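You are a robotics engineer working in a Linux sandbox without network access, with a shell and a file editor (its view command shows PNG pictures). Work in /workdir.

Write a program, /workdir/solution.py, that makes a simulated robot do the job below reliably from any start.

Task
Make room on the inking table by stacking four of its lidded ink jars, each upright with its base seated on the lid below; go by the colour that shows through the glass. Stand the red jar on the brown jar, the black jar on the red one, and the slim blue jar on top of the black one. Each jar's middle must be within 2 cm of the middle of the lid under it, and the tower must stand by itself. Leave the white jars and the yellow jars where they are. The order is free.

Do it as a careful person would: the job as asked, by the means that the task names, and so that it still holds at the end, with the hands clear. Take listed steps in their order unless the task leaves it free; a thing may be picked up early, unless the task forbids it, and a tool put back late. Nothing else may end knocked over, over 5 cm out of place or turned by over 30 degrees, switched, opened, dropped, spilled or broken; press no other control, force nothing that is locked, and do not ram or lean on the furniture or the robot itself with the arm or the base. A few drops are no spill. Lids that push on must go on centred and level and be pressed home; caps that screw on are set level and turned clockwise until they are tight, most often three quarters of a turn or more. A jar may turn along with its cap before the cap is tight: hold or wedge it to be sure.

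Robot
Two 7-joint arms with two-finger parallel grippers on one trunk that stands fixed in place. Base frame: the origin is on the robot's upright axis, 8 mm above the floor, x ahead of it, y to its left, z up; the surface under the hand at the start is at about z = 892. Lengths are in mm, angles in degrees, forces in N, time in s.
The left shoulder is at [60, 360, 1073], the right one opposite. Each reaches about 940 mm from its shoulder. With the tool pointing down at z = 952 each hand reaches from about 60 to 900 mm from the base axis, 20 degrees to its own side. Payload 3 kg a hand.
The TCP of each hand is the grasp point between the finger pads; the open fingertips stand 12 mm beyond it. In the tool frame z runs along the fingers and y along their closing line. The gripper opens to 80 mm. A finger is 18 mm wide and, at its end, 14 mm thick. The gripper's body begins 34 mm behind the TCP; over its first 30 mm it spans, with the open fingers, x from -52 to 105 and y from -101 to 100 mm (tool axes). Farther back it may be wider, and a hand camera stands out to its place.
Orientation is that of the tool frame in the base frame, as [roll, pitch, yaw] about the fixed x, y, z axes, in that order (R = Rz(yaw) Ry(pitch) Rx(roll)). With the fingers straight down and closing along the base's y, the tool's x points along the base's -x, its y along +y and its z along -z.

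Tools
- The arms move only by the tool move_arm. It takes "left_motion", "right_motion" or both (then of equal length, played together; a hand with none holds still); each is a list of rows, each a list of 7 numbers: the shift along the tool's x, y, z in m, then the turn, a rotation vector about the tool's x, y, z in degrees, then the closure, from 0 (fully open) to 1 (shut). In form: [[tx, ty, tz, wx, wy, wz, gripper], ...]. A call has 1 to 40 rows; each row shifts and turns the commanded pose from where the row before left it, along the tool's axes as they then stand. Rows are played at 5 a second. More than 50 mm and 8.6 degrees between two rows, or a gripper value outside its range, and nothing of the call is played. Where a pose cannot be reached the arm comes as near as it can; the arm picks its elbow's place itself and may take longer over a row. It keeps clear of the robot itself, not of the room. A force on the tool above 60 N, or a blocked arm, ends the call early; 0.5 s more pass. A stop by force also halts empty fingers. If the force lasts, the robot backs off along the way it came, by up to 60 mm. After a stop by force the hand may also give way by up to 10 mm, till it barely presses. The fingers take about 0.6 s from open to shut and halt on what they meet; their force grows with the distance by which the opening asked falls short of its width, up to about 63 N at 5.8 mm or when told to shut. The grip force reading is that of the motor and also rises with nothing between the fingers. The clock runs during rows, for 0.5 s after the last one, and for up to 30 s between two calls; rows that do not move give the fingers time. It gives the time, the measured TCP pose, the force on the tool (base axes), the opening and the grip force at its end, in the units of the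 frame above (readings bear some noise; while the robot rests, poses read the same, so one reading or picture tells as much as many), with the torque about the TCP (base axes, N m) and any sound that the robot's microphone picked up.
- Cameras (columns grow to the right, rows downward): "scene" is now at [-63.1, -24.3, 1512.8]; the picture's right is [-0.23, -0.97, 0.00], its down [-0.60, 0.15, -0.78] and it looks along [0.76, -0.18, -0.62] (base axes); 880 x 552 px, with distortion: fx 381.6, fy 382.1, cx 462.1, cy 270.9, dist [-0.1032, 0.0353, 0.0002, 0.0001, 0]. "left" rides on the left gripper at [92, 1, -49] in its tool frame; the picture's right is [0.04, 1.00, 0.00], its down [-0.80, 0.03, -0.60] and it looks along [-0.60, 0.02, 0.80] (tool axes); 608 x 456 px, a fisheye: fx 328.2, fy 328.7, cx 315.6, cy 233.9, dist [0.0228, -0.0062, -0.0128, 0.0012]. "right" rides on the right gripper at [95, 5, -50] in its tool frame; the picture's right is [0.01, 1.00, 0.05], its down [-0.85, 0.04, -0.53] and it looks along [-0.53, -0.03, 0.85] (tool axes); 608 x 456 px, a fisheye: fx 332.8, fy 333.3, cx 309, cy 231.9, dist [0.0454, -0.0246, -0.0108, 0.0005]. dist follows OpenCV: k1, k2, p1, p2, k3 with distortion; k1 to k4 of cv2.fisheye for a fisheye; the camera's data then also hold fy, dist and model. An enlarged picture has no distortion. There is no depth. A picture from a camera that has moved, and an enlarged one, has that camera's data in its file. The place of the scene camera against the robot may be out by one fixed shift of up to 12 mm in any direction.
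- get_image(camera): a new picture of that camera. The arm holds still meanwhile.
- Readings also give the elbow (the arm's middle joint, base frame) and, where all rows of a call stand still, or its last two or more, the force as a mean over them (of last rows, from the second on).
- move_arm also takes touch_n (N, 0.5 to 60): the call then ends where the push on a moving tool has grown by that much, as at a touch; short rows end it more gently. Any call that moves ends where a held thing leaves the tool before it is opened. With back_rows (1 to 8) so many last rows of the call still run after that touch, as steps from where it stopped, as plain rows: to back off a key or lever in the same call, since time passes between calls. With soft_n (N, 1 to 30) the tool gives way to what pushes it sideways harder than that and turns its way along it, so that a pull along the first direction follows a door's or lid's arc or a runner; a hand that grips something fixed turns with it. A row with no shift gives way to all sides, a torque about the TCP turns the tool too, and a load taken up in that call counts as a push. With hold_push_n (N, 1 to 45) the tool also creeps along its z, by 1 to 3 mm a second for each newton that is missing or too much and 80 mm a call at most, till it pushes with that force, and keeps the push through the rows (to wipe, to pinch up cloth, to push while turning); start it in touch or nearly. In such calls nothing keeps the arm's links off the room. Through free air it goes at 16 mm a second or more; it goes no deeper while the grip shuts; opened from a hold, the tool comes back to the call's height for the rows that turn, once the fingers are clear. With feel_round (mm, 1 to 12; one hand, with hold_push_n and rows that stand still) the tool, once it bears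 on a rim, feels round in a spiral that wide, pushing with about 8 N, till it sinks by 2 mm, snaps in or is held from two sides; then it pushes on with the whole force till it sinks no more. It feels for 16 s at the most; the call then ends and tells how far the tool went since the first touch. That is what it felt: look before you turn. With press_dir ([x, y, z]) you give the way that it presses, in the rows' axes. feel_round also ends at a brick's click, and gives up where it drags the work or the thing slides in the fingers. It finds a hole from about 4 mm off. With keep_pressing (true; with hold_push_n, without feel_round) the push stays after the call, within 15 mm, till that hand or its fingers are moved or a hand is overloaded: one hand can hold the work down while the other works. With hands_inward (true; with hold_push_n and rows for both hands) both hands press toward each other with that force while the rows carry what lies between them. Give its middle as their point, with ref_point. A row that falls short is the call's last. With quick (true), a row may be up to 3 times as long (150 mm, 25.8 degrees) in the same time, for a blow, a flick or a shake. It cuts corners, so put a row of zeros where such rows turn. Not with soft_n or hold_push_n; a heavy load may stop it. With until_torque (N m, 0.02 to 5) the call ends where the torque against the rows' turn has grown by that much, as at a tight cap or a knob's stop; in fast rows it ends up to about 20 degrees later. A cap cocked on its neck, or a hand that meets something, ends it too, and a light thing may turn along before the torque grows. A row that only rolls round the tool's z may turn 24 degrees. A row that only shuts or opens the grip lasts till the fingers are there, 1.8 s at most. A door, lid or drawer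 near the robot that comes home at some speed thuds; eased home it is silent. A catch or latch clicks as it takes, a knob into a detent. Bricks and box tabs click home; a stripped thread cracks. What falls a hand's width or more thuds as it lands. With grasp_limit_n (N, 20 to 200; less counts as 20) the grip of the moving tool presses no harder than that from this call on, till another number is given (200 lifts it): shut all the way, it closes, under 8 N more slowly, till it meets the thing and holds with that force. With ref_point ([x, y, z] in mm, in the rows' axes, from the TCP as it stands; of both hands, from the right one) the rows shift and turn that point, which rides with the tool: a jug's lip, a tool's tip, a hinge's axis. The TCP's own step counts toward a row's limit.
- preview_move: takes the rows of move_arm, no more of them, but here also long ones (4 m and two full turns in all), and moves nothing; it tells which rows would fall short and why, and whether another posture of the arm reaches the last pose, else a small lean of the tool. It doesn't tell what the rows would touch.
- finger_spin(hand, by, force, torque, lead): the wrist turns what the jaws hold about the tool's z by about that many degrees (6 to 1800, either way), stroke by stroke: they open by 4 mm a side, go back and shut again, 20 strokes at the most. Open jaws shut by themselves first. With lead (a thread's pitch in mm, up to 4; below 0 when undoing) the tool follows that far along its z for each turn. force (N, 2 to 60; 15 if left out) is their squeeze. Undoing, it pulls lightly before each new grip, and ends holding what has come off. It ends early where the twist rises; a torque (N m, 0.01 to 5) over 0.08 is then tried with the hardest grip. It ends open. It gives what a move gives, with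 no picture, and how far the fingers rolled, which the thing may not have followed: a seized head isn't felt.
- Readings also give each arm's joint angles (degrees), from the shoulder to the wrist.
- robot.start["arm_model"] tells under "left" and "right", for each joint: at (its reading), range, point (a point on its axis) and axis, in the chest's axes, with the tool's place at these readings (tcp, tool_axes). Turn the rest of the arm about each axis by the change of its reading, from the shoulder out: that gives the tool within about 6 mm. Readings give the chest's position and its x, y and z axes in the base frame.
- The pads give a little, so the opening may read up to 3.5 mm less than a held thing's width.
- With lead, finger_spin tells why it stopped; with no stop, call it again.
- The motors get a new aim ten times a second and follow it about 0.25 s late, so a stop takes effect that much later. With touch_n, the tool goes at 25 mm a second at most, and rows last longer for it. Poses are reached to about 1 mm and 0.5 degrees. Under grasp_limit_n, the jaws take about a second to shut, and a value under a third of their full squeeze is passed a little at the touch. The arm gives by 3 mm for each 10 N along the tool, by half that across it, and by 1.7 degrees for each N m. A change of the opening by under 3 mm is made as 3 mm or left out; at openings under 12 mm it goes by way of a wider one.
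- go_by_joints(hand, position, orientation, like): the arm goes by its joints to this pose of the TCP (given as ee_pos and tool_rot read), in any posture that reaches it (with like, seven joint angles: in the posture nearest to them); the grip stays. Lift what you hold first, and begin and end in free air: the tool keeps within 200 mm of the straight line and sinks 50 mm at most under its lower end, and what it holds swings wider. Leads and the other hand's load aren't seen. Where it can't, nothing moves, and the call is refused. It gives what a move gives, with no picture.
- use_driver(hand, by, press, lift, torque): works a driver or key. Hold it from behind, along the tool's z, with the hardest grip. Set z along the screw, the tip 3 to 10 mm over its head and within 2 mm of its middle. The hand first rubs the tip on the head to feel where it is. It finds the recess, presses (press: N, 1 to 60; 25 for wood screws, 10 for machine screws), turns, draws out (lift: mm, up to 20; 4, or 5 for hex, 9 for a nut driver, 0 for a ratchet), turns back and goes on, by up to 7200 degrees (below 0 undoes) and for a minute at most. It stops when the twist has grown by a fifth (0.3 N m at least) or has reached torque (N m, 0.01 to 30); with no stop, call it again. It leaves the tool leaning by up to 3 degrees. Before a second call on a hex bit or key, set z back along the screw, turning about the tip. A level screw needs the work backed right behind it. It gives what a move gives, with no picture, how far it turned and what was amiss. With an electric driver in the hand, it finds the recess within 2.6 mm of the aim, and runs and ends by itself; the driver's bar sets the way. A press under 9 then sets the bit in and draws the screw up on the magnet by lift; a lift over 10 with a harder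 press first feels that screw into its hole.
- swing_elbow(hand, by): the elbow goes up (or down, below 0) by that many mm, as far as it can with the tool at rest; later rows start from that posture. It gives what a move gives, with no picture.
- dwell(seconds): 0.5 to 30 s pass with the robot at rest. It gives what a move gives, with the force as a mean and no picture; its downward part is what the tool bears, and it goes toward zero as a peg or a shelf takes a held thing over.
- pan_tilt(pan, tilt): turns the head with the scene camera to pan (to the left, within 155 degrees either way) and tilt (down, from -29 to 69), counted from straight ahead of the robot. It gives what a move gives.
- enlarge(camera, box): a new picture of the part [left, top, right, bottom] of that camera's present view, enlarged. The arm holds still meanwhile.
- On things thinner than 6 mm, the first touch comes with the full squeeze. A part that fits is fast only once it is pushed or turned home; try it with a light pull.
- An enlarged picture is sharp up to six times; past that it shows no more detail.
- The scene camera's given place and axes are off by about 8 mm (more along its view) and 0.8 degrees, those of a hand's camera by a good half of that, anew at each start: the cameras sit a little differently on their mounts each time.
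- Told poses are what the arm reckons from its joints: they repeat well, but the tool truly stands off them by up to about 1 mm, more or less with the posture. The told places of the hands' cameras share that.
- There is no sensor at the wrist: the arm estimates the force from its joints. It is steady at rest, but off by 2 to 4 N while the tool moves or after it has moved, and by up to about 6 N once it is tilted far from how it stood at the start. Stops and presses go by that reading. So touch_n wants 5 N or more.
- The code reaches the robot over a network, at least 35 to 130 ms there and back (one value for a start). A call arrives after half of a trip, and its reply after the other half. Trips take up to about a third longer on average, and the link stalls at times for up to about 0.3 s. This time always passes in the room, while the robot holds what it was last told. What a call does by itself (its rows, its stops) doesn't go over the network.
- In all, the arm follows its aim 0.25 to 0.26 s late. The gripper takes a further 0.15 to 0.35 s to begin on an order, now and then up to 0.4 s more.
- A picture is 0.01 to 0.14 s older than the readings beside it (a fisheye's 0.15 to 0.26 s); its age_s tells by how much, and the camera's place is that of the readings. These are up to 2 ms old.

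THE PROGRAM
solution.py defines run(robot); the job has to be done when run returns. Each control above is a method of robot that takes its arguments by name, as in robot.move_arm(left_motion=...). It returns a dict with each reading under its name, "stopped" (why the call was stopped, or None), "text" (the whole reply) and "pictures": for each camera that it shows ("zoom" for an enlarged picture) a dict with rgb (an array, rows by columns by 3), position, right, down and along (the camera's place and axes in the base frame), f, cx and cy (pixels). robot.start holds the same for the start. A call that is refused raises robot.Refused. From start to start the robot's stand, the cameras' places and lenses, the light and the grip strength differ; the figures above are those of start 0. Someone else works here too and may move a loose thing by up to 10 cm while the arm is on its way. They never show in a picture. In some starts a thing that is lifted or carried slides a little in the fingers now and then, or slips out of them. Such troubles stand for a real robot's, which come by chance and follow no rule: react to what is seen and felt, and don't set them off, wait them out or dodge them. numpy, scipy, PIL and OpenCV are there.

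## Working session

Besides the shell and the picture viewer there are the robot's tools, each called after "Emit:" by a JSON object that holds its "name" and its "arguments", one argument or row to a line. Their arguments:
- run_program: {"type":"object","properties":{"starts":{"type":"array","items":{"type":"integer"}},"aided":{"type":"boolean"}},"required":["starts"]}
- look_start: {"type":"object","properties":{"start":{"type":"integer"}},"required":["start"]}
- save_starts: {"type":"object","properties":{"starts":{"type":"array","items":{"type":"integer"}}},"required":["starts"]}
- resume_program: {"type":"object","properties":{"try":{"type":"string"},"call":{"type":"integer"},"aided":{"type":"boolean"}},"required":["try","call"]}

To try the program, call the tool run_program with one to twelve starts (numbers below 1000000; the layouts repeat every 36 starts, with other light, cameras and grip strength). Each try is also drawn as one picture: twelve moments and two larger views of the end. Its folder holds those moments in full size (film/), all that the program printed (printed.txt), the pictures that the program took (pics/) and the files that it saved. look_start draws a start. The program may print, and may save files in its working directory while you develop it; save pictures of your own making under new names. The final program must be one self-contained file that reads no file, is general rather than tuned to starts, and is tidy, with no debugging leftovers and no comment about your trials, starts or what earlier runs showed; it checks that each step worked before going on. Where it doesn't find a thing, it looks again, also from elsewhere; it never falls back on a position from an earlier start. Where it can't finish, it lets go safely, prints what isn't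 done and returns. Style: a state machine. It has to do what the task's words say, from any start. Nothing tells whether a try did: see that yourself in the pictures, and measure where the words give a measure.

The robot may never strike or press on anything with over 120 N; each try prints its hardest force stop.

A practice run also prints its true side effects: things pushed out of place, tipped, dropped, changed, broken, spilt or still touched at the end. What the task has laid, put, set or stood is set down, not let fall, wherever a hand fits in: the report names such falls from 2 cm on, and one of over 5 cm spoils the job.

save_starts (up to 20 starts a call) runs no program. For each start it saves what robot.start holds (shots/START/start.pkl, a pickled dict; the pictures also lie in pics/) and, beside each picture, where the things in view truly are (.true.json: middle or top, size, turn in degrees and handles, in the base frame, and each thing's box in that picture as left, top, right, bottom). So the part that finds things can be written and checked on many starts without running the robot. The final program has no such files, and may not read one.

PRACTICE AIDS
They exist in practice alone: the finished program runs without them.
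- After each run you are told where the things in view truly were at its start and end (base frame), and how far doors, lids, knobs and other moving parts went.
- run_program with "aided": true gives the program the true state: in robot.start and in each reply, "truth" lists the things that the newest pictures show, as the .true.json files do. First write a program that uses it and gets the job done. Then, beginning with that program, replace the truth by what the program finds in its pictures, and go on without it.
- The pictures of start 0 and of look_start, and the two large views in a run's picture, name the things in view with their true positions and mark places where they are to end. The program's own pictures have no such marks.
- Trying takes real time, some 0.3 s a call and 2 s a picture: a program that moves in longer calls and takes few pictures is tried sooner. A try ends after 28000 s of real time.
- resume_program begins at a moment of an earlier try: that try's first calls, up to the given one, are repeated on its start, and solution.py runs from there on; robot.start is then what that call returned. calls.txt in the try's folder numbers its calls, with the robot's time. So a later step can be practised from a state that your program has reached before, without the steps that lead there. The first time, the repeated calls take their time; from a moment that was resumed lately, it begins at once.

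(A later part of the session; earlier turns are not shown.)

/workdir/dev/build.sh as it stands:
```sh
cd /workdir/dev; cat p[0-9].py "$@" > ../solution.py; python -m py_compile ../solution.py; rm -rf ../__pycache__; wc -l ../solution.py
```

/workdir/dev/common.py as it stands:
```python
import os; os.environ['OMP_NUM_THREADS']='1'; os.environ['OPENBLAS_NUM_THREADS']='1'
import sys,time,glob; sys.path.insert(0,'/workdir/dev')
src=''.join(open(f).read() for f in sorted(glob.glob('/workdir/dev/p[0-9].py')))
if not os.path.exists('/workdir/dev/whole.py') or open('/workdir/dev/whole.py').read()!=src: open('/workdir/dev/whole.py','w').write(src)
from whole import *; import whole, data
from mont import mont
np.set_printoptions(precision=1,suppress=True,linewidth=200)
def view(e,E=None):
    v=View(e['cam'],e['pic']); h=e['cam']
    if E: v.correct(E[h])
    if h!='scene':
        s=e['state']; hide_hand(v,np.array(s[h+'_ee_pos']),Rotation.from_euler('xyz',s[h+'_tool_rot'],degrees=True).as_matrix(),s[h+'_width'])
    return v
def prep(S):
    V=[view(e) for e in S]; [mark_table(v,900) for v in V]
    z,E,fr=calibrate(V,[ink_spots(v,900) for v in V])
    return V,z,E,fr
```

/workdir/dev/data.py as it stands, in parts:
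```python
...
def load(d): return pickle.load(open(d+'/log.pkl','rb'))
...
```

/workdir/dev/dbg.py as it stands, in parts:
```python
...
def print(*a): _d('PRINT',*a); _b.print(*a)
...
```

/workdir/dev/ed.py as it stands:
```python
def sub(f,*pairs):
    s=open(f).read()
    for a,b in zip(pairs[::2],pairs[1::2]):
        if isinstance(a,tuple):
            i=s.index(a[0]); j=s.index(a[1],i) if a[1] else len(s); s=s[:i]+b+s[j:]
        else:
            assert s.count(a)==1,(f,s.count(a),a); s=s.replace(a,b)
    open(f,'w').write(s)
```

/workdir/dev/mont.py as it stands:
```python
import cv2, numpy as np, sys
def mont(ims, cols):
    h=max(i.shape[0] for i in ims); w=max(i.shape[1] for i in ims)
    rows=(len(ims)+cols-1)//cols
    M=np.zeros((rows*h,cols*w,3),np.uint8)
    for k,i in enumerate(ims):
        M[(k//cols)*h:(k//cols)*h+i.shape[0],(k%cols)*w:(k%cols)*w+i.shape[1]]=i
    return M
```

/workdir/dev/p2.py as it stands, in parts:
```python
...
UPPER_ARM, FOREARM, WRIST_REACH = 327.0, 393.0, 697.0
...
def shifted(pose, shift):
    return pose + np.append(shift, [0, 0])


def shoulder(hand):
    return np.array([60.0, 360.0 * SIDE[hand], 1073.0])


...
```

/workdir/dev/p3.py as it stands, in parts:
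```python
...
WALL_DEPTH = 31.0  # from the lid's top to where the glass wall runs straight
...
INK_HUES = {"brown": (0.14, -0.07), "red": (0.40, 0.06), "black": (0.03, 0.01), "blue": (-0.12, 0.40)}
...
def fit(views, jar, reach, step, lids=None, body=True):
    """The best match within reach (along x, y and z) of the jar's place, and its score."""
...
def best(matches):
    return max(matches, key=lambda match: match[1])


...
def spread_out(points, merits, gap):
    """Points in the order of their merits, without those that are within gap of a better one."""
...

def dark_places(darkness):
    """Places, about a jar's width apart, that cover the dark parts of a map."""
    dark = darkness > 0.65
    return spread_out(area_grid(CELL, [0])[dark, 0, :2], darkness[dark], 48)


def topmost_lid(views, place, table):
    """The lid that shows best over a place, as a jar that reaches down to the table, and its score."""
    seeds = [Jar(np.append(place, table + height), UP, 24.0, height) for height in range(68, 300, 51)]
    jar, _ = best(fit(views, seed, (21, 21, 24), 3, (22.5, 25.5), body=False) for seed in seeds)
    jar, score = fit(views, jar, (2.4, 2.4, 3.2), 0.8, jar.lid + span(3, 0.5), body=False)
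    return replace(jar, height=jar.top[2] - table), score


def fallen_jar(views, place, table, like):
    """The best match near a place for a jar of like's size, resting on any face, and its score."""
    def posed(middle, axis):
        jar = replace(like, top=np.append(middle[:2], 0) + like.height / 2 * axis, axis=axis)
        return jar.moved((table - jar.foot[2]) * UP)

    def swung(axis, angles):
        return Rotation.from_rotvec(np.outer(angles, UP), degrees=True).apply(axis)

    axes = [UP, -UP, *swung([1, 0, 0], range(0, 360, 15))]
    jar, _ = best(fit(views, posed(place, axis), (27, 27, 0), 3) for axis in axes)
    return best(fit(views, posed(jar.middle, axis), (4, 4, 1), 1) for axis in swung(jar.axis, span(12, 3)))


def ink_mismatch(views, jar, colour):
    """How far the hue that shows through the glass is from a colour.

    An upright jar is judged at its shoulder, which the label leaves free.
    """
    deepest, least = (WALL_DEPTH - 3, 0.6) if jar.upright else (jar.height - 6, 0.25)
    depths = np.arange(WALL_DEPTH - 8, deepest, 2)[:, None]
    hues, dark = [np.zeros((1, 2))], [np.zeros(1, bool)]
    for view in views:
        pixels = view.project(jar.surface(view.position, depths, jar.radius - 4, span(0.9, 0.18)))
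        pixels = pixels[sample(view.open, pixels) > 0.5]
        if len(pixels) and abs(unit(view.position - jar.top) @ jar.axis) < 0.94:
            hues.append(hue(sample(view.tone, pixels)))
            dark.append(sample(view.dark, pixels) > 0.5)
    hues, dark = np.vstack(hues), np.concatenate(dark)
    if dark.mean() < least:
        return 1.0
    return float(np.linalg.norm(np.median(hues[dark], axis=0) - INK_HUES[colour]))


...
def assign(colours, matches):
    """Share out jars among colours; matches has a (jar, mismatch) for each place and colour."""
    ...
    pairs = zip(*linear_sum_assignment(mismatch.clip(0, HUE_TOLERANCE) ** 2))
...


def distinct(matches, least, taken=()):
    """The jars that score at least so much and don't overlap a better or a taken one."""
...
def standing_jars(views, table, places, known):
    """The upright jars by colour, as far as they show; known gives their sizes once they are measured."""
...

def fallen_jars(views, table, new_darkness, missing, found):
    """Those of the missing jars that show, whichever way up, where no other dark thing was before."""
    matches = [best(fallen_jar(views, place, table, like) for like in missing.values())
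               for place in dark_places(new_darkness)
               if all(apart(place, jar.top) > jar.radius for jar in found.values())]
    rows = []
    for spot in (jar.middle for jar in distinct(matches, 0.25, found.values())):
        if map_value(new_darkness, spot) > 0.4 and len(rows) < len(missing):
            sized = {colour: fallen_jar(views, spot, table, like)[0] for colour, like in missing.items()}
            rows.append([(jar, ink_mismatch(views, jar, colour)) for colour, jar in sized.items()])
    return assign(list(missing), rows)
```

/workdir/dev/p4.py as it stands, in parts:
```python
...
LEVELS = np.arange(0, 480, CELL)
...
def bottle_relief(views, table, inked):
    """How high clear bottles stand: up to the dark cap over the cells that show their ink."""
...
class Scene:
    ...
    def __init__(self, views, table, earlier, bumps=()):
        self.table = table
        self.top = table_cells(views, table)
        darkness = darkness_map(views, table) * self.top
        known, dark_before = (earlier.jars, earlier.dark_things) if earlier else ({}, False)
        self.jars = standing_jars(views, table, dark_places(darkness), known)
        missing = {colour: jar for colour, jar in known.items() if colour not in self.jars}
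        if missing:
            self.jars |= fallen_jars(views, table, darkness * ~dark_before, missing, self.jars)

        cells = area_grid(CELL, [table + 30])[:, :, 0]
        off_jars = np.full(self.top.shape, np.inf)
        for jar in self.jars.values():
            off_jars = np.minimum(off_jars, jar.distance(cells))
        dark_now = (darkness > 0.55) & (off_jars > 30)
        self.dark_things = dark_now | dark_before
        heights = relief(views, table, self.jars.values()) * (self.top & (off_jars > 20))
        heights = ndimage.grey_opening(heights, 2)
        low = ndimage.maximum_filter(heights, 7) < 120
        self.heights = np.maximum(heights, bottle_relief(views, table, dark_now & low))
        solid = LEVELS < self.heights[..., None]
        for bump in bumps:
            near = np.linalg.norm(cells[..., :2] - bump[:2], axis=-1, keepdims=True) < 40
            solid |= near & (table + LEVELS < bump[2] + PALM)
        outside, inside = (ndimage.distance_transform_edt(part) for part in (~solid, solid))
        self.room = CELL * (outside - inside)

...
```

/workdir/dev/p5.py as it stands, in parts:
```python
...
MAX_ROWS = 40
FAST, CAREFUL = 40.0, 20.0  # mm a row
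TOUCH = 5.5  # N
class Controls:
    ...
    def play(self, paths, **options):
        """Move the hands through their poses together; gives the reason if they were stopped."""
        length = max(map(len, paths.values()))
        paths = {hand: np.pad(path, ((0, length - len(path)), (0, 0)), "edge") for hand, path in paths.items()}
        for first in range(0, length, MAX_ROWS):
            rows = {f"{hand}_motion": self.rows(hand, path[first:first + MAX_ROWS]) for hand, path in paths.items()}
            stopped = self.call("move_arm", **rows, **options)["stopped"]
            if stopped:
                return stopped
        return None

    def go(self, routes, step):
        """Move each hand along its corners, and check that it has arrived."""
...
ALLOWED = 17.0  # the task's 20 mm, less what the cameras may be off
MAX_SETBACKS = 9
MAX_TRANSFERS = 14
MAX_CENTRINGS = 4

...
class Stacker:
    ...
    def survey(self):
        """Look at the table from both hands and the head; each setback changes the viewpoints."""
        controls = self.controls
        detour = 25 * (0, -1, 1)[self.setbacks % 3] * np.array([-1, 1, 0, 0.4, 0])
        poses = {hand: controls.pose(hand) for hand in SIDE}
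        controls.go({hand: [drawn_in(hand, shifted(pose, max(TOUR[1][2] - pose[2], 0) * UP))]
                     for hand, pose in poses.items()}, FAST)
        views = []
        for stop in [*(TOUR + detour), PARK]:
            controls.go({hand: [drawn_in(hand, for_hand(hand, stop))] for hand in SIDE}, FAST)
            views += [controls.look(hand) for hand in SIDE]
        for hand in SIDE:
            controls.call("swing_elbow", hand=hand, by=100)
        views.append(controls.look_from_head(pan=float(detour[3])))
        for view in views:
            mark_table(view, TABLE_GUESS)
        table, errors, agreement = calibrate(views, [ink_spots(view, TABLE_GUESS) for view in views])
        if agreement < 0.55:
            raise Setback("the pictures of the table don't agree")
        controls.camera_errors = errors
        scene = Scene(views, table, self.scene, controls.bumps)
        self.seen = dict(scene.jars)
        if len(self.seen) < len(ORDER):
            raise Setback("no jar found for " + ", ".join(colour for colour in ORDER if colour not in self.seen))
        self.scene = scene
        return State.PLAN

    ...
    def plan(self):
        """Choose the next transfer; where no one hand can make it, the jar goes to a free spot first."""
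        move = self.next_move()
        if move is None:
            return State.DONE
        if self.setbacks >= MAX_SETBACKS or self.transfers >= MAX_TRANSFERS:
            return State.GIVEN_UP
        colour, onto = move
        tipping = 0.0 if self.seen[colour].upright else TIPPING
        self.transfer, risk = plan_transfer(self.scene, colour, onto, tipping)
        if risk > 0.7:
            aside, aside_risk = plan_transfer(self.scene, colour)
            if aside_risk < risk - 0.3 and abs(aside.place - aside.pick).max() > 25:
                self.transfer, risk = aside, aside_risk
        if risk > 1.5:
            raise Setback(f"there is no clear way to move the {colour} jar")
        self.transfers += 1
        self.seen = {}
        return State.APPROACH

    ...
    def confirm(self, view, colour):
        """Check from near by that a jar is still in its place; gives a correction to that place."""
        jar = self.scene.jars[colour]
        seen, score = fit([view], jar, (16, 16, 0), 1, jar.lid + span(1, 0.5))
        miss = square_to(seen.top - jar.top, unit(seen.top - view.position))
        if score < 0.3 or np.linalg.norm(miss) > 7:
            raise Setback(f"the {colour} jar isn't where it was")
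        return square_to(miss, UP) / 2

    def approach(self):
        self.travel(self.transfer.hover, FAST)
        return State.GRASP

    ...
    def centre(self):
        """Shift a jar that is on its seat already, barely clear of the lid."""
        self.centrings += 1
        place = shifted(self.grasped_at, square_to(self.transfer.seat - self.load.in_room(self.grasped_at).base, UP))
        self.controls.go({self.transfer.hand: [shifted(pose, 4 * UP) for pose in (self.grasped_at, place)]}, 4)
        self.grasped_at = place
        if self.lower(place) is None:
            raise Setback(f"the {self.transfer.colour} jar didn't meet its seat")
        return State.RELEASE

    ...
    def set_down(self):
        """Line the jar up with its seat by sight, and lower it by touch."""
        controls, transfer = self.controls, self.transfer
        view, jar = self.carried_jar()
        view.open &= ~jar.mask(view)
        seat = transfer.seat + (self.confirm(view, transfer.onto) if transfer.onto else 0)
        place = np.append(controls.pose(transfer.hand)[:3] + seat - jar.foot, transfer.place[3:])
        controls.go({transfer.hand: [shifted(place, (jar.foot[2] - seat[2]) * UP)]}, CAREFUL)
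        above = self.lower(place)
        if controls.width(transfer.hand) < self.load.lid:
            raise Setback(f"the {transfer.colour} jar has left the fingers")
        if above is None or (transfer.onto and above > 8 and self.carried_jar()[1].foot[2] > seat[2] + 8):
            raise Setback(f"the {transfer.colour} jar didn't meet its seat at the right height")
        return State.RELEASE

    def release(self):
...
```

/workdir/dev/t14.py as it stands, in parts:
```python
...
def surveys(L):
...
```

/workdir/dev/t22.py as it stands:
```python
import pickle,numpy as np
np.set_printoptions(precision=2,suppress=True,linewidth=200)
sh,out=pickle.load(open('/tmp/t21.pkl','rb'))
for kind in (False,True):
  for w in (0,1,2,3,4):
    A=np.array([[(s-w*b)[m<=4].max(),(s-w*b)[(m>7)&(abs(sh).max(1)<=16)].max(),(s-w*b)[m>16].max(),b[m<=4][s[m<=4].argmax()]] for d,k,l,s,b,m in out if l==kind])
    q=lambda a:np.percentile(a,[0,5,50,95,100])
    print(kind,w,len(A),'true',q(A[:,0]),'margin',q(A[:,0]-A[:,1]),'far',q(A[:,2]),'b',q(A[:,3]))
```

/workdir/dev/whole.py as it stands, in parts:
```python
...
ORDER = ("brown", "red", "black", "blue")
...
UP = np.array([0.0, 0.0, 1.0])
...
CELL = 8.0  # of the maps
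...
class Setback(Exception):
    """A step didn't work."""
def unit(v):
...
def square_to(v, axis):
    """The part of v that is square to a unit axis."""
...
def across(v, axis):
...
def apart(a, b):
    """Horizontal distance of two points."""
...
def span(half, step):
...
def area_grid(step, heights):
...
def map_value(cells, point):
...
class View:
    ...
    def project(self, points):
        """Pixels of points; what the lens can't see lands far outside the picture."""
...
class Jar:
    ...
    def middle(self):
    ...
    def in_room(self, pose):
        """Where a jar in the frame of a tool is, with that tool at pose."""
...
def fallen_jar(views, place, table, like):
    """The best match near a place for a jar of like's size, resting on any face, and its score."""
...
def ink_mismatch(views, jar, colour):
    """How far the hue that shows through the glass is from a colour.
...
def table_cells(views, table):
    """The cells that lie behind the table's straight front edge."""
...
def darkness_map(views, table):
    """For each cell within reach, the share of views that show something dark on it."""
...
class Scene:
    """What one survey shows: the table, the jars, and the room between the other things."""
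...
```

```bash
cd /workdir/dev; cat /tmp/t25.txt | cut -c1-110; cat > t15.py <<'EOF'
from t14 import *
np.set_printoptions(precision=2)
ims=[]
def study(d,c,xy):
    SS=surveys(data.load('/workdir/runs/'+d)); V,z,E,fr=prep(SS[0]); sc=Scene(V,z,None)
    for k in (-2,-1):
        V,z,E,fr=prep(SS[k]); dk=darkness_map(V,z)*table_cells(V,z); p=np.array(xy,float)
        f,s=fallen_jar(V,p,z,sc.jars[c]); print(d,map_value(ndimage.maximum_filter(dk,9),p),map_value(dk,p),map_value(sc.dark_things*1,p),f.middle.round(),f.axis,round(s,2),np.array([ink_mismatch(V,f,c) for c in ORDER]))
    for m in (0,1):
        for v,e in zip(V,SS[k]):
            im=np.uint8(e['pic']['rgb'])[...,::-1].copy()
            if m: im[v.dark]=(0,0,255)
            im=cv2.resize(im,None,fx=2,fy=2); q=v.project(f.middle[None])[0]*2; ims.append(cv2.getRectSubPix(im,(120,120),(float(q[0]),float(q[1]))))
study('016_start9','blue',[808,87]); study('016_start80','blue',[741,86])
cv2.imwrite('m0.png',mont(ims,9))
EOF
python t15.py
```

```text
[ 0 49 39  2  0  0  0  0  0  6]
014_start51 red [ 608. -229.  933.] 249 ['FAIL'] {'blue': 335, 'black': 232, 'brown': 79}
014_start73 black [ 832. -176.  927.] 111 ['FAIL'] {'red': 238, 'brown': 238, 'blue': 236}
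014_start73 blue [ 617. -133.  922.] 142 ['FAIL'] {'black': 56, 'red': 58, 'brown': 59}
014_start75 blue [793.  23. 933.] 30 ['r51/0.1', 'l51/0.1', 'r51/0.1'] {'black': 236, 'red': 238, 'brown': 237
014_start75 blue [790.  47. 933.] 54 ['r51/0.1', 'l51/0.1', 'r51/0.1'] {'black': 256, 'red': 257, 'brown': 256
014_start79 red [654. -43. 928.] 11 ['FAIL'] {'blue': 67, 'black': 157, 'brown': 208}
008_start2 black [842. -10. 921.] 150 ['FAIL'] {'red': 196, 'brown': 197, 'blue': 155}
008_start2 blue [ 741. -104.  919.] 316 ['FAIL'] {'black': 61, 'red': 61, 'brown': 63}
016_start9 0.6225426 0.20416714 0 [809.  85. 929.] [ 0.74 -0.67  0.  ] 0.55 [1. 1. 1. 1.]
016_start9 0.57814187 0.20365508 0 [810.  85. 929.] [ 0.74 -0.67  0.  ] 0.54 [1. 1. 1. 1.]
016_start80 0.6599343 0.32920432 0 [742.  86. 933.] [0.84 0.54 0.  ] 0.58 [0.58 0.71 0.45 0.11]
016_start80 0.6416424 0.3696576 0 [742.  86. 934.] [0.84 0.54 0.  ] 0.59 [0.6  0.72 0.47 0.12]
```

View /workdir/dev/m0.png

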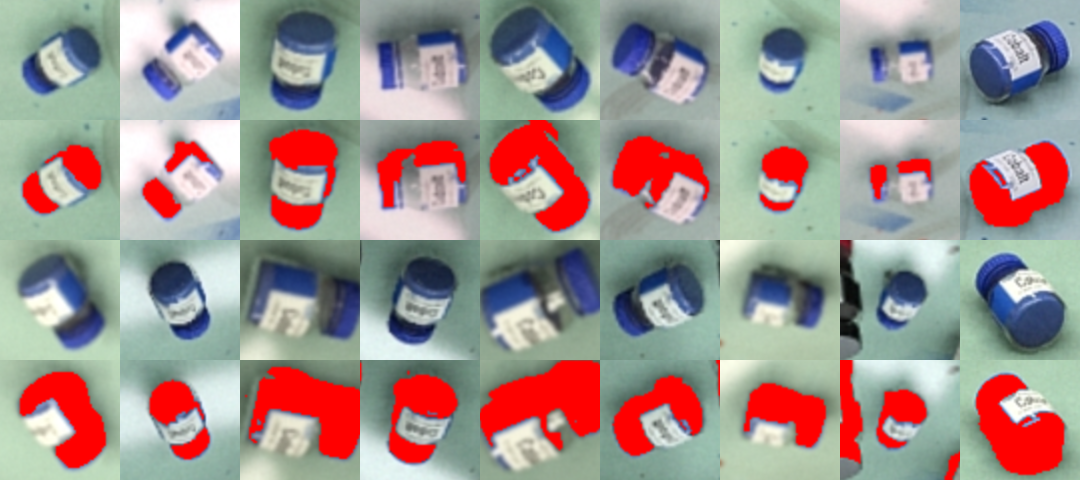

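```bash
cd /workdir/dev; cat > e1.py <<'EOF'
from ed import sub
sub('p3.py',('def dark_places(','\n\ndef topmost_lid'),'''def dark_places(darkness, least):
    """Places, about a jar's width apart, that cover the dark parts of a map."""
    dark = darkness > least
    return spread_out(area_grid(CELL, [0])[dark, 0, :2], darkness[dark], 48)
''',
('def fallen_jars(',None),'''def fallen_jars(views, table, darkness, earlier, found):
    """The jars of an earlier scene that aren't found, if they show any way up where nothing else was."""
    missing = {colour: jar for colour, jar in earlier.jars.items() if colour not in found}
    places = [place for place in dark_places(darkness - earlier.background, 0.3)
              if all(apart(place, jar.top) > jar.radius + 10 for jar in found.values())]
    matches = [best(fallen_jar(views, place, table, like) for like in missing.values()) for place in places]
    matches = [match for match in matches if map_value(earlier.background, match[0].middle) < 0.5]
    rows = []
    for rough in distinct(matches, 0.25, found.values())[:len(missing)]:
        sized = {colour: fallen_jar(views, rough.middle, table, like)[0] for colour, like in missing.items()}
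        rows.append([(jar, ink_mismatch(views, jar, colour)) for colour, jar in sized.items()])
    return assign(list(missing), rows)
''',
'''    deepest, least = (WALL_DEPTH - 3, 0.6) if jar.upright else (jar.height - 6, 0.25)''',
'''    deepest, widest, least = (WALL_DEPTH - 3, 0.9, 0.6) if jar.upright else (jar.height - 6, 1.3, 0.1)''',
'span(0.9, 0.18)','span(widest, 0.18)',
'(27, 27, 0), 3) for axis','(36, 36, 0), 3) for axis')
sub('p4.py',('        known, dark_before =','\n        cells = area_grid(CELL, [table + 30])'),
'''        self.jars = standing_jars(views, table, dark_places(darkness, 0.6), earlier.jars if earlier else {})
        if earlier and len(self.jars) < len(ORDER):
            self.jars |= fallen_jars(views, table, darkness, earlier, self.jars)
''',
('        dark_now =','        heights = relief'),
'''        self.background = np.maximum(darkness * (off_jars > 30), earlier.background if earlier else 0)
''',
('        low = ndimage','        solid = LEVELS'),
'''        inked = (darkness > 0.55) & (off_jars > 30) & (ndimage.maximum_filter(heights, 7) < 120)
        self.heights = np.maximum(heights, bottle_relief(views, table, inked))
''')
EOF
python e1.py; cat > t14.py <<'EOF'
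from common import *
from multiprocessing import Pool
np.set_printoptions(precision=0)
def surveys(L):
    S=[e for e in L if e['tag']=='survey']; return [S[i:i+9] for i in range(0,len(S),9)]
def one(d):
    out=[]; sc=None; M=[]; n=0; T=0
    for k,S in enumerate(surveys(data.load(d))):
        if len(S)<9 or n>3: continue
        t0=time.time(); V,z,E,fr=prep(S); s=Scene(V,z,sc); T=max(T,time.time()-t0)
        dk=ndimage.maximum_filter(darkness_map(V,z),5)
        for c in ORDER:
            j=s.jars.get(c)
            if j is None: out.append('%d:NO-%s'%(k,c)); n+=.5
            elif not j.upright: out.append('%d:%s%s s%.2f m%.2f'%(k,c,j.middle[:2],fit(V,j,(0,0,0),1)[1],ink_mismatch(V,j,c))); n+=1
            else: M.append([map_value(dk,j.top),fit(V,j,(0,0,0),1,body=False)[1] if all(o is j or apart(o.top,j.top)>40 or o.top[2]<j.top[2] for o in s.jars.values()) else 1,-ink_mismatch(V,j,c),fr])
        if len(s.jars)==4: sc=s
    return '%s %.0fs dark %.2f lid %.2f ink %.2f agree %.2f '%(d[14:],T,*np.min(M,0))+' '.join(out)
if __name__=='__main__':
    with Pool(2) as p:
        for r in p.imap(one,sorted(sum((glob.glob('/workdir/runs/'+a) for a in sys.argv[1:]),[]))): print(r,flush=True)
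EOF
python -c "import common"; python t14.py '016*' '015*' '014*' '012*' 008_start9 > /tmp/t14.txt 2>&1; cat /tmp/t14.txt
```

```text
Still running in the background as job /tmp/bash_jobs.1000/e26acafc6036 (pid 5531).
```

```bash
while [ ! -f /tmp/bash_jobs.1000/e26acafc6036/rc ]; do sleep 5; done; cat /tmp/t14.txt
```

```text
008_start9 17s dark 0.83 lid 0.57 ink -0.08 agree 0.95 4:NO-black 4:NO-blue 5:NO-black 5:NO-blue 6:NO-black 6:NO-blue 7:black[ 700. -393.] s0.25 m0.05 7:NO-blue
012_start40 13s dark 0.83 lid 0.60 ink -0.12 agree 0.95 1:blue[522. -93.] s0.49 m0.19 3:black[497.   6.] s0.48 m0.14
014_start51 12s dark 0.83 lid 0.62 ink -0.15 agree 0.94 
014_start52 10s dark 0.84 lid 0.52 ink -0.09 agree 0.93 
014_start54 13s dark 0.87 lid 0.61 ink -0.16 agree 0.93 2:black[784. -78.] s0.51 m0.14
014_start55 16s dark 0.85 lid 0.61 ink -0.14 agree 0.90 4:blue[742. 135.] s0.58 m0.12 5:blue[741. 135.] s0.59 m0.11 6:blue[742. 135.] s0.59 m0.12 7:blue[742. 135.] s0.58 m0.12
014_start73 11s dark 0.88 lid 0.59 ink -0.09 agree 0.91 
014_start74 14s dark 0.71 lid 0.52 ink -0.14 agree 0.91 1:red[611. -57.] s0.57 m0.09 2:red[610. -57.] s0.58 m0.06 3:red[610. -57.] s0.57 m0.07 4:red[610. -57.] s0.58 m0.07
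014_start75 8s dark 0.85 lid 0.63 ink -0.07 agree 0.94 
014_start77 10s dark 0.83 lid 0.57 ink -0.11 agree 0.92 
014_start79 13s dark 0.83 lid 0.59 ink -0.15 agree 0.92 
014_start86 10s dark 0.84 lid 0.57 ink -0.06 agree 0.91 
015_start55 16s dark 0.85 lid 0.64 ink -0.14 agree 0.91 2:black[844.  -7.] s0.58 m0.12 3:black[576. -10.] s0.61 m0.11 4:black[577. -10.] s0.61 m0.11 5:black[576. -10.] s0.62 m0.11
015_start74 11s dark 0.73 lid 0.60 ink -0.14 agree 0.92 
016_start11 7s dark 0.88 lid 0.58 ink -0.17 agree 0.93 
016_start49 8s dark 0.85 lid 0.61 ink -0.09 agree 0.95 
016_start52 10s dark 0.82 lid 0.54 ink -0.07 agree 0.92 
016_start54 11s dark 0.86 lid 0.61 ink -0.16 agree 0.94 
016_start55 12s dark 0.85 lid 0.61 ink -0.15 agree 0.91 
016_start80 18s dark 0.86 lid 0.62 ink -0.14 agree 0.94 4:blue[709. 181.] s0.51 m0.18 5:blue[742.  86.] s0.58 m0.14 6:blue[742.  86.] s0.58 m0.14 7:blue[742.  86.] s0.57 m0.13
016_start82 10s dark 0.84 lid 0.60 ink -0.08 agree 0.92 
016_start9 11s dark 0.80 lid 0.57 ink -0.11 agree 0.95 1:red[ 712. -143.] s0.63 m0.15 2:red[ 627. -138.] s0.43 m0.22 7:blue[714. -73.] s0.59 m0.14 8:blue[809.  85.] s0.55 m0.12
```

```bash
cd /workdir/dev; cat > e1.py <<'EOF'
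from ed import sub
sub('p3.py','rows.append([(jar, ink_mismatch(views, jar, colour)) for','rows.append([(jar, 0.7 * ink_mismatch(views, jar, colour)) for')
sub('p5.py','MAX_SETBACKS = 9\nMAX_TRANSFERS = 14\n','MAX_SETBACKS = 8  # in a row\nMAX_BUMPS = 3\nMAX_TRANSFERS = 24\n',
'''        if self.setbacks >= MAX_SETBACKS or self.transfers >= MAX_TRANSFERS:
''','''        bumps = len(self.controls.bumps)
        if self.setbacks >= MAX_SETBACKS or self.transfers >= MAX_TRANSFERS or bumps >= MAX_BUMPS:
''',
'''at the right height")
''','''at the right height")
        self.setbacks = 0
''')
EOF
python e1.py; cd ../runs; for d in 014* 015* 016*; do grep -E "slide|lower|PRINT|plan_tr|^STATE (carry|set_down|release)" $d/dbg.txt | awk -v d=$d '/^STATE/{s=$2} /plan_tr/{o=($0~/onto=None/)?"table":"jar"} /slide/&&o=="jar"{l=$0; gsub(/[][]/," ",l); split(l,a," "); if (a[2]^2+a[3]^2+a[4]^2>7 || a[6]<0.35) print d,s,$0} /lower/{if ($3>2.5||$3<-2.5) print d,o,$0}'; done; grep -B6 -A12 "SET_DOWN" 016_start52/dbg.txt | sed 's/elb \[[^]]*\]//; s/\.0,/,/g' | cut -c1-150; cd ../dev; sed -i "s/^C=closeups.*/C=closeups(['014*','016_start5*','016_start82','016_start11'])/" t21.py; sed -i 's/for w in (0,1,2,3,4)/for w in (0,)/' t22.py; python -c "import common"; python t21.py; python t22.py
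```

```text
014_start51 set_down    slide [ 3.3  1.9 -8.7] like 0.42 0.03
014_start52 jar    lower -> 17.0
014_start54 table    lower -> -3.6284215276414216
014_start73 jar    lower -> 3.1614469285549376
014_start73 jar    lower -> 3.3403393483872605
014_start73 jar    lower -> 3.5675126696546613
015_start74 set_down    slide [-1.5 -0.9 -1. ] like 0.32 0.19
016_start11 set_down    slide [-0.5 -0.5 -2.7] like 0.29 0.20
016_start52 jar    lower -> 20.0
016_start52 release    slide [-3.6  0.9 -1.7] like 0.45 0.34
016_start52 set_down    slide [-0.1  0.1 -4.5] like 0.39 0.13
016_start55 set_down    slide [-0.8  0.5 -4.4] like 0.52 0.16
016_start55 jar    lower -> 3.8290591554996354
016_start80 set_down    slide [-2.1 -2.1  0.3] like 0.44 0.17
016_start80 jar    lower -> 5.607929771227191
016_start80 release    slide [-3.5 -0.7  0.3] like 0.45 0.20
016_start9 jar    lower -> 31.0
STATE carry 106.5
    108.1 left 5 [ 829.   -11.5 1004.8  -30.    24.9] F [-1.4, 0.6, -0.9] w 57.2 50.1   
   pic 26 left [([671, -109, 997.0], 0), ([672, -111, 936.0], 0), ([829, -12, 993.0], 0), ([778, 125, 943.0], 0)]
   slide [0. 0. 0.] like 0.73 0.73
    113.1 left 21 [ 677.8 -113.8 1109.2  -29.9   24.9] F [-0.6, -0.3, 0.0] w 50.0 49.0   
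STATE set_down 113.1
PRINT SET_DOWN: the black jar has slipped
STATE put_back 113.1
    114.5 left 4 [ 677.8 -113.8 1109.2  -29.9   24.9] F [-0.8, -0.3, 0.0] w 50.0 48.2   
    115.7 left 3 [ 678.2 -114.  1128.7  -29.9   25.2] F [0.2, -0.7, -0.4] w 50.0 48.5   
    120.2 left 20 [ 828.1  -11.1 1005.4  -29.9   25.1] F [-2.5, 1.4, -1.2] w 50.0 49.1   
    124.2 left 35 [828.6 -11.3 969.8 -29.9  25.1] F [-1.2, 0, 1.2] w 50.0 48.7  stopped in row 17 (left hand): the force on the tool changed by as muc
    125.5 left 21 [829.1 -11.1 969.8 -29.8  25. ] F [-1.4, -0.4, 1.1] w 50.0 49.4  stopped in row 4 (left hand): the force on the tool changed by as m
   lower -> 20.0
STATE release 125.5
   pic 27 left [([671, -109, 997.0], 0), ([672, -111, 936.0], 0), ([828, -12, 940.0], 3), ([778, 125, 943.0], 0)]
    127.2 left 4 [828.3 -11.2 969.8 -29.8  25. ] F [-0.6, -0.5, 0.4] w 54.0 0.1   
    128.9 left 4 [828.3 -11.1 969.8 -29.8  25. ] F [-0.6, -0.5, 0.4] w 58.0 0.0   
    130.7 left 4 [828.3 -11.2 969.8 -29.8  25. ] F [-0.6, -0.5, 0.5] w 64.0 0.1   
False 0 50 true [0.41 0.48 0.53 0.62 0.65] margin [0.17 0.2  0.32 0.45 0.5 ] far [0.1  0.11 0.15 0.19 0.21] b [0.02 0.04 0.1  0.14 0.31]
True 0 41 true [0.39 0.47 0.55 0.61 0.65] margin [0.05 0.11 0.21 0.32 0.34] far [0.13 0.15 0.2  0.27 0.3 ] b [0.09 0.11 0.17 0.25 0.26]
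```

```bash
cd /workdir/dev; cat > e1.py <<'EOF'
from ed import sub
sub('p5.py',('        seen, score = fit([view], jar, (16','\n    def approach'),
'''        (seen, score), (_, rival) = (fit([view], jar, (reach, reach, 0), 1, jar.lid + span(1, 0.5))
                                     for reach in (6, 18))
        if score < max(0.32, rival - 0.05):
            raise Setback(f"the {colour} jar isn't where it was")
        miss = square_to(seen.top - jar.top, unit(seen.top - view.position))
        return square_to(miss, UP) / 2
''')
sub('p3.py','rows.append([(jar, 0.7 * ink_mismatch(views, jar, colour)) for','rows.append([(jar, ink_mismatch(views, jar, colour)) for',
'''    An upright jar is judged at its shoulder, which the label leaves free.
''','''    An upright jar is judged at its shoulder, which the label leaves free. Any other is judged
    all over its wall, and more leniently.
''',
'''    return float(np.linalg.norm(np.median(hues[dark], axis=0) - INK_HUES[colour]))''',
'''    mismatch = float(np.linalg.norm(np.median(hues[dark], axis=0) - INK_HUES[colour]))
    return mismatch if jar.upright else 0.7 * mismatch''')
EOF
python e1.py; awk 'length>110{print FILENAME": "$0}' p[1-5].py; python -m pyflakes --version; cat p[1-5].py > /tmp/w.py; python - <<'EOF'
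import re,collections
s=open('/tmp/w.py').read(); c=collections.Counter(re.findall(r'\w+',s))
print([n for n in re.findall(r'def (\w+)',s)+re.findall(r'\b([A-Z_]{3,})\b',s)+re.findall(r'import (\w+)',s)+re.findall(r'self\.(\w+)',s) if c[n]<2])
EOF
```

```text
p2.py:         elbow = shoulder(hand) + out * unit(line) + np.sqrt(UPPER_ARM ** 2 - out ** 2) * across(UP, unit(line))
p5.py:         paths = {hand: np.pad(path, ((0, length - len(path)), (0, 0)), "edge") for hand, path in paths.items()}
p5.py:             rows = {f"{hand}_motion": self.rows(hand, path[first:first + MAX_ROWS]) for hand, path in paths.items()}
p5.py:             raise Setback("no jar found for " + ", ".join(colour for colour in ORDER if colour not in self.seen))
p5.py:         """Take the jar by its glass. If it stands on the table, the palm feels for it to get the depth right."""
p5.py:         place = shifted(self.grasped_at, square_to(self.transfer.seat - self.load.in_room(self.grasped_at).base, UP))
p5.py:         self.controls.go({self.transfer.hand: [shifted(pose, 4 * UP) for pose in (self.grasped_at, place)]}, 4)
['approach', 'grasp', 'carry', 'set_down', 'release', 'put_back', 'let_go', 'withdraw', 'INTER_LINEAR', 'MORPH_ELLIPSE', 'INTER_AREA', 'INTER_NEAREST', 'MORPH_CLOSE', 'numpy']
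python3.13: No module named pyflakes
```

```bash
cd /workdir/dev; cat > e1.py <<'EOF'
from ed import sub
sub('p2.py','''        elbow = shoulder(hand) + out * unit(line) + np.sqrt(UPPER_ARM ** 2 - out ** 2) * across(UP, unit(line))
''','''        lift = np.sqrt(UPPER_ARM ** 2 - out ** 2)
        elbow = shoulder(hand) + out * unit(line) + lift * across(UP, unit(line))
''')
sub('p5.py',('        paths = {hand: np.pad','            stopped = self.call'),
'''        paths = {hand: path.take(range(length), axis=0, mode="clip") for hand, path in paths.items()}
        for first in range(0, length, MAX_ROWS):
            rows = {f"{hand}_motion": self.rows(hand, path[first:first + MAX_ROWS])
                    for hand, path in paths.items()}
''',
('        if len(self.seen) < len(ORDER):','        self.scene = scene'),
'''        missing = [colour for colour in ORDER if colour not in self.seen]
        if missing:
            raise Setback("no jar found for " + ", ".join(missing))
''',
'"""Take the jar by its glass. If it stands on the table, the palm feels for it to get the depth right."""',
'"""Take the jar. If it stands on the table, the palm feels for it so that the pads reach the glass."""',
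('        place = shifted(self.grasped_at, square_to','        self.grasped_at = place'),
'''        off = self.transfer.seat - self.load.in_room(self.grasped_at).base
        place = shifted(self.grasped_at, square_to(off, UP))
        corners = [shifted(pose, 4 * UP) for pose in (self.grasped_at, place)]
        self.controls.go({self.transfer.hand: corners}, GENTLE)
''',
'FAST, CAREFUL = 40.0, 20.0','FAST, CAREFUL, GENTLE = 40.0, 20.0, 4.0')
EOF
python e1.py; awk 'length>110{print FILENAME": "$0}' p[1-5].py; sh build.sh dbg.py
```

```text
1267 ../solution.py
```

Emit:
{"name": "run_program", "arguments": {
  "starts": [9,80,55,74,49,52],
  "aided": true
}}

```text
start 9: the program ran to its end; ended at 260 s after 159 calls; force stops 0; side effects: none; picture: runs/017_start9/film.png
truly, at the start (base frame, mm): ink jar middle [677.0, -96.0, 932.0], turned -12.0 degrees; ink jar middle [674.0, -257.0, 932.0], turned -31.0 degrees; ink jar middle [828.0, -158.0, 934.0], turned -19.0 degrees; ink jar middle [787.0, -4.0, 939.0], turned 12.0 degrees; lid middle [634.0, -402.0, 968.0], turned 9.0 degrees; lid middle [674.0, -257.0, 958.0], turned -31.0 degrees; ink jar middle [634.0, -402.0, 937.0], turned 9.0 degrees; lid middle [701.0, -447.0, 963.0], turned -26.0 degrees; ink jar middle [701.0, -447.0, 934.0], turned -26.0 degrees; lid middle [677.0, -96.0, 958.0], turned -12.0 degrees; lid middle [845.0, 407.0, 1130.0], turned 13.0 degrees; lid middle [787.0, -4.0, 973.0], turned 12.0 degrees; water spray bottle trigger middle [851.0, -433.0, 1083.0], turned to -0.0 degrees (shut 0.0, open 20.0); lid middle [631.0, -632.0, 948.0], turned 21.0 degrees; ink jar middle [631.0, -632.0, 927.0], turned 21.0 degrees; lid middle [828.0, -158.0, 963.0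], turned -19.0 degrees
truly, at the end (base frame, mm): ink jar middle [674.0, -256.0, 993.0], turned -27.0 degrees; ink jar middle [674.0, -256.0, 932.0], turned -31.0 degrees; ink jar middle [671.0, -255.0, 1057.0], turned -120.0 degrees; ink jar middle [670.0, -253.0, 1129.0], turned 10.0 degrees; lid middle [670.0, -253.0, 1162.0], turned 10.0 degrees; lid middle [671.0, -255.0, 1086.0], turned -120.0 degrees; lid middle [634.0, -402.0, 968.0], turned 9.0 degrees; lid middle [674.0, -256.0, 1019.0], turned -27.0 degrees
truly, parts that move: water spray bottle trigger turns from 0 (shut) to 20 (open) degrees: -0 at the start, -0 to -0 on the way, -0 at the end
CARRY: the black jar has slipped
Done: the red jar stands on the brown one, 1 mm off its middle.
Done: the black jar stands on the red one, 1 mm off its middle.
Done: the blue jar stands on the black one, 3 mm off its middle.

start 80: the program ran to its end; ended at 224 s after 128 calls; force stops 0; side effects: none; picture: runs/017_start80/film.png
truly, at the start (base frame, mm): ink jar middle [633.0, 14.0, 937.0], turned 20.0 degrees; ink jar middle [667.0, -127.0, 937.0], turned 12.0 degrees; ink jar middle [810.0, -9.0, 939.0], turned -14.0 degrees; ink jar middle [750.0, 103.0, 944.0], turned 17.0 degrees; lid middle [649.0, -296.0, 973.0], turned 18.0 degrees; alcohol can middle [768.0, 304.0, 1002.0], turned 42.0 degrees; ink jar middle [649.0, -296.0, 942.0], turned 18.0 degrees; lid middle [722.0, -330.0, 968.0], turned -17.0 degrees; lid middle [667.0, -127.0, 963.0], turned 12.0 degrees; lid middle [750.0, 103.0, 978.0], turned 17.0 degrees; ink jar middle [722.0, -330.0, 939.0], turned -17.0 degrees; lid middle [711.0, 535.0, 1122.0], turned -49.0 degrees; lid middle [633.0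, 14.0, 963.0], turned 20.0 degrees; drawing ink bottle middle [711.0, 535.0, 1017.0], turned -49.0 degrees; lid middle [682.0, -524.0, 953.0], turned 30.0 degrees; lid middle [810.0, -9.0, 968.0], turned -14.0 degrees
truly, at the end (base frame, mm): ink jar middle [667.0, -126.0, 998.0], turned 2.0 degrees; ink jar middle [667.0, -127.0, 937.0], turned 12.0 degrees; ink jar middle [665.0, -127.0, 1062.0], turned -14.0 degrees; ink jar middle [664.0, -126.0, 1134.0], turned 17.0 degrees; lid middle [711.0, 535.0, 1122.0], turned -49.0 degrees; lid middle [664.0, -126.0, 1167.0], turned 17.0 degrees; lid middle [649.0, -296.0, 973.0], turned 18.0 degrees; lid middle [665.0, -127.0, 1091.0], turned -14.0 degrees
truly, parts that move: water spray bottle trigger turns from 0 (shut) to 20 (open) degrees: -0 at the start, -0 to -0 on the way, -0 at the end
Done: the red jar stands on the brown one, 1 mm off its middle.
Done: the black jar stands on the red one, 1 mm off its middle.
Done: the blue jar stands on the black one, 1 mm off its middle.

start 55: the program ran to its end; ended at 341 s after 182 calls; force stops 0; side effects: none; picture: runs/017_start55/film.png
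truly, at the start (base frame, mm): ink jar middle [649.0, 85.0, 928.0], turned 13.0 degrees; ink jar middle [676.0, -77.0, 928.0], turned -6.0 degrees; ink jar middle [811.0, 39.0, 930.0], turned -13.0 degrees; ink jar middle [766.0, 168.0, 935.0], turned 12.0 degrees; lid middle [655.0, -244.0, 964.0], turned 18.0 degrees; lid middle [676.0, -77.0, 954.0], turned -6.0 degrees; ink jar middle [655.0, -244.0, 933.0], turned 18.0 degrees; lid middle [649.0, 85.0, 954.0], turned 13.0 degrees; lid middle [728.0, -279.0, 959.0], turned -17.0 degrees; lid middle [766.0, 168.0, 969.0], turned 12.0 degrees; ink jar middle [728.0, -279.0, 930.0], turned -17.0 degrees; lid middle [719.0, 585.0, 1124.0], turned -40.0 degrees; lid middle [811.0, 39.0, 959.0], turned -13.0 degrees; drawing ink bottle middle [719.0, 585.0, 1014.0], turned -40.0 degrees; lid middle [688.0, -472.0, 944.0], turned 30.0 degrees
truly, at the end (base frame, mm): ink jar middle [677.0, -77.0, 989.0], turned 13.0 degrees; ink jar middle [676.0, -77.0, 928.0], turned -6.0 degrees; ink jar middle [679.0, -78.0, 1053.0], turned -15.0 degrees; ink jar middle [623.0, 47.0, 935.0], turned 116.0 degrees; lid middle [623.0, 47.0, 969.0], turned 116.0 degrees; lid middle [677.0, -77.0, 1015.0], turned 13.0 degrees; lid middle [679.0, -78.0, 1082.0], turned -15.0 degrees; lid middle [676.0, -77.0, 954.0], turned -6.0 degrees; lid middle [655.0, -244.0, 964.0], turned 18.0 degrees; ink jar middle [655.0, -244.0, 933.0], turned 18.0 degrees; talc bottle middle [950.0, 59.0, 964.0], turned 67.0 degrees; lid middle [728.0, -279.0, 959.0], turned -17.0 degrees; ink jar middle [728.0, -279.0, 930.0], turned -17.0 degrees; water spray bottle middle [996.0, -168.0, 1011.0], turned 74.0 degrees; water spray bottle trigger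 middle [987.0, -197.0, 1079.0], turned to -0.0 degrees (shut 0.0, open 20.0)
truly, parts that move: water spray bottle trigger turns from 0 (shut) to 20 (open) degrees: -0 at the start, -0 to -0 on the way, -0 at the end
CARRY: the red jar has slipped
CARRY: the left hand fell short of its goal (stopped in row 5 (left hand): the held thing left the tool; the commanded pose is now the measured one)
CARRY: the left hand fell short of its goal (no stop)
PUT_BACK: move_arm was refused: row 1 steps farther than a row can; nothing moved
WITHDRAW: the left hand fell short of its goal (no stop)
SURVEY: the left hand fell short of its goal (no stop)
SURVEY: the left hand fell short of its goal (no stop)
SURVEY: the left hand fell short of its goal (no stop)
SURVEY: the left hand fell short of its goal (no stop)
Not done: the red jar wasn't seen standing centred on the brown one.
Not done: the black jar wasn't seen standing centred on the red one.
Not done: the blue jar wasn't seen standing centred on the black one.

start 74: the program ran to its end; ended at 219 s after 128 calls; force stops 0; side effects: none; picture: runs/017_start74/film.png
truly, at the start (base frame, mm): ink jar middle [661.0, 42.0, 920.0], turned 11.0 degrees; ink jar middle [683.0, -127.0, 920.0], turned -18.0 degrees; ink jar middle [815.0, 12.0, 923.0], turned 26.0 degrees; ink jar middle [763.0, 123.0, 928.0], turned 18.0 degrees; tarlatan roll middle [590.0, 259.0, 1041.0], turned -89.0 degrees; lid middle [671.0, -275.0, 956.0], turned 19.0 degrees; lid middle [683.0, -127.0, 946.0], turned -18.0 degrees; lid middle [661.0, 42.0, 946.0], turned 11.0 degrees; ink jar middle [671.0, -275.0, 925.0], turned 19.0 degrees; lid middle [745.0, -308.0, 951.0], turned -15.0 degrees; lid middle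 [763.0, 123.0, 961.0], turned 18.0 degrees; ink jar middle [745.0, -308.0, 923.0], turned -15.0 degrees; lid middle [814.0, 12.0, 951.0], turned 26.0 degrees
truly, at the end (base frame, mm): ink jar middle [684.0, -126.0, 982.0], turned 52.0 degrees; ink jar middle [683.0, -127.0, 920.0], turned -18.0 degrees; ink jar middle [683.0, -125.0, 1046.0], turned -5.0 degrees; ink jar middle [683.0, -124.0, 1117.0], turned 0.0 degrees; tarlatan roll middle [590.0, 259.0, 1041.0], turned -89.0 degrees; lid middle [720.0, 560.0, 1104.0], turned 39.0 degrees; lid middle [683.0, -124.0, 1151.0], turned 0.0 degrees
truly, parts that move: water spray bottle trigger turns from 0 (shut) to 20 (open) degrees: -0 at the start, -0 to -0 on the way, -0 at the end
Done: the red jar stands on the brown one, 1 mm off its middle.
Done: the black jar stands on the red one, 3 mm off its middle.
Done: the blue jar stands on the black one, 1 mm off its middle.

start 49: the program ran to its end; ended at 562 s after 300 calls; force stops 0; side effects: none; picture: runs/017_start49/film.png
truly, at the start (base frame, mm): ink jar middle [614.0, 43.0, 935.0], turned 3.0 degrees; ink jar middle [622.0, -132.0, 935.0], turned -4.0 degrees; ink jar middle [776.0, -24.0, 937.0], turned 3.0 degrees; ink jar middle [736.0, 114.0, 942.0], turned -17.0 degrees; lid middle [752.0, 540.0, 1134.0], turned 25.0 degrees; lid middle [584.0, -280.0, 971.0], turned 12.0 degrees; lid middle [736.0, 114.0, 976.0], turned -17.0 degrees; drawing ink bottle middle [752.0, 540.0, 1022.0], turned 25.0 degrees; lid middle [622.0, -132.0, 961.0], turned -4.0 degrees; ink jar middle [584.0, -280.0, 940.0], turned 12.0 degrees; lid middle [653.0, -322.0, 966.0], turned -23.0 degrees; lid middle [614.0, 43.0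, 961.0], turned 3.0 degrees; ink jar middle [653.0, -322.0, 937.0], turned -23.0 degrees; lid middle [594.0, -510.0, 951.0], turned 24.0 degrees; lid middle [776.0, -24.0, 966.0], turned 3.0 degrees; ink jar middle [594.0, -510.0, 930.0], turned 24.0 degrees
truly, at the end (base frame, mm): ink jar middle [623.0, -132.0, 996.0], turned -11.0 degrees; ink jar middle [622.0, -132.0, 935.0], turned -4.0 degrees; ink jar middle [624.0, -132.0, 1060.0], turned 44.0 degrees; ink jar middle [624.0, -133.0, 1132.0], turned 162.0 degrees; lid middle [624.0, -133.0, 1165.0], turned 162.0 degrees; lid middle [584.0, -280.0, 971.0], turned 12.0 degrees; lid middle [624.0, -132.0, 1089.0], turned 44.0 degrees; lid middle [752.0, 540.0, 1134.0], turned 25.0 degrees; lid middle [594.0, -510.0, 951.0], turned 24.0 degrees; lid middle [653.0, -322.0, 966.0], turned -23.0 degrees; ink jar middle [584.0, -280.0, 940.0], turned 12.0 degrees
truly, parts that move: water spray bottle trigger turns from 0 (shut) to 20 (open) degrees: -0 at the start, -0 to -0 on the way, -0 at the end
CARRY: the right hand fell short of its goal (stopped in row 4 (right hand): the held thing left the tool; the commanded pose is now the measured one)
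CARRY: the blue jar has slipped
Done: the red jar stands on the brown one, 2 mm off its middle.
Done: the black jar stands on the red one, 1 mm off its middle.
Done: the blue jar stands on the black one, 0 mm off its middle.

start 52: the program ran to its end; ended at 217 s after 129 calls; force stops 0; side effects: none; picture: runs/017_start52/film.png
truly, at the start (base frame, mm): ink jar middle [652.0, 47.0, 936.0], turned -7.0 degrees; ink jar middle [672.0, -111.0, 936.0], turned -10.0 degrees; ink jar middle [829.0, -12.0, 938.0], turned 13.0 degrees; ink jar middle [778.0, 125.0, 943.0], turned 8.0 degrees; soft ground bottle middle [542.0, 212.0, 977.0], turned 18.0 degrees; lid middle [778.0, 125.0, 977.0], turned 8.0 degrees; lid middle [652.0, 47.0, 962.0], turned -7.0 degrees; lid middle [654.0, -278.0, 972.0], turned 15.0 degrees; foil roll middle [896.0, 186.0, 967.0], turned -74.0 degrees; lid middle [765.0, 535.0, 1119.0], turned -29.0 degrees; ink jar middle [654.0, -278.0, 941.0], turned 15.0 degrees; lid middle [726.0, -315.0, 967.0], turned -19.0 degrees; lid middle [672.0, -111.0, 962.0], turned -10.0 degrees; lid middle [829.0, -12.0, 967.0], turned 13.0 degrees; drawing ink bottle middle [765.0, 535.0, 1015.0], turned -29.0 degrees; ink jar middle [726.0, -315.0, 938.0], turned -19.0 degrees
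truly, at the end (base frame, mm): ink jar middle [670.0, -110.0, 997.0], turned -31.0 degrees; ink jar middle [672.0, -110.0, 936.0], turned -10.0 degrees; ink jar middle [670.0, -110.0, 1061.0], turned 14.0 degrees; ink jar middle [670.0, -110.0, 1133.0], turned -30.0 degrees; lid middle [670.0, -110.0, 1166.0], turned -30.0 degrees; soft ground bottle middle [542.0, 212.0, 977.0], turned 18.0 degrees; lid middle [765.0, 535.0, 1119.0], turned -29.0 degrees; lid middle [654.0, -278.0, 972.0], turned 15.0 degrees
truly, parts that move: water spray bottle trigger turns from 0 (shut) to 20 (open) degrees: -0 at the start, -0 to -0 on the way, -0 at the end
Done: the red jar stands on the brown one, 2 mm off its middle.
Done: the black jar stands on the red one, 1 mm off its middle.
Done: the blue jar stands on the black one, 2 mm off its middle.
```

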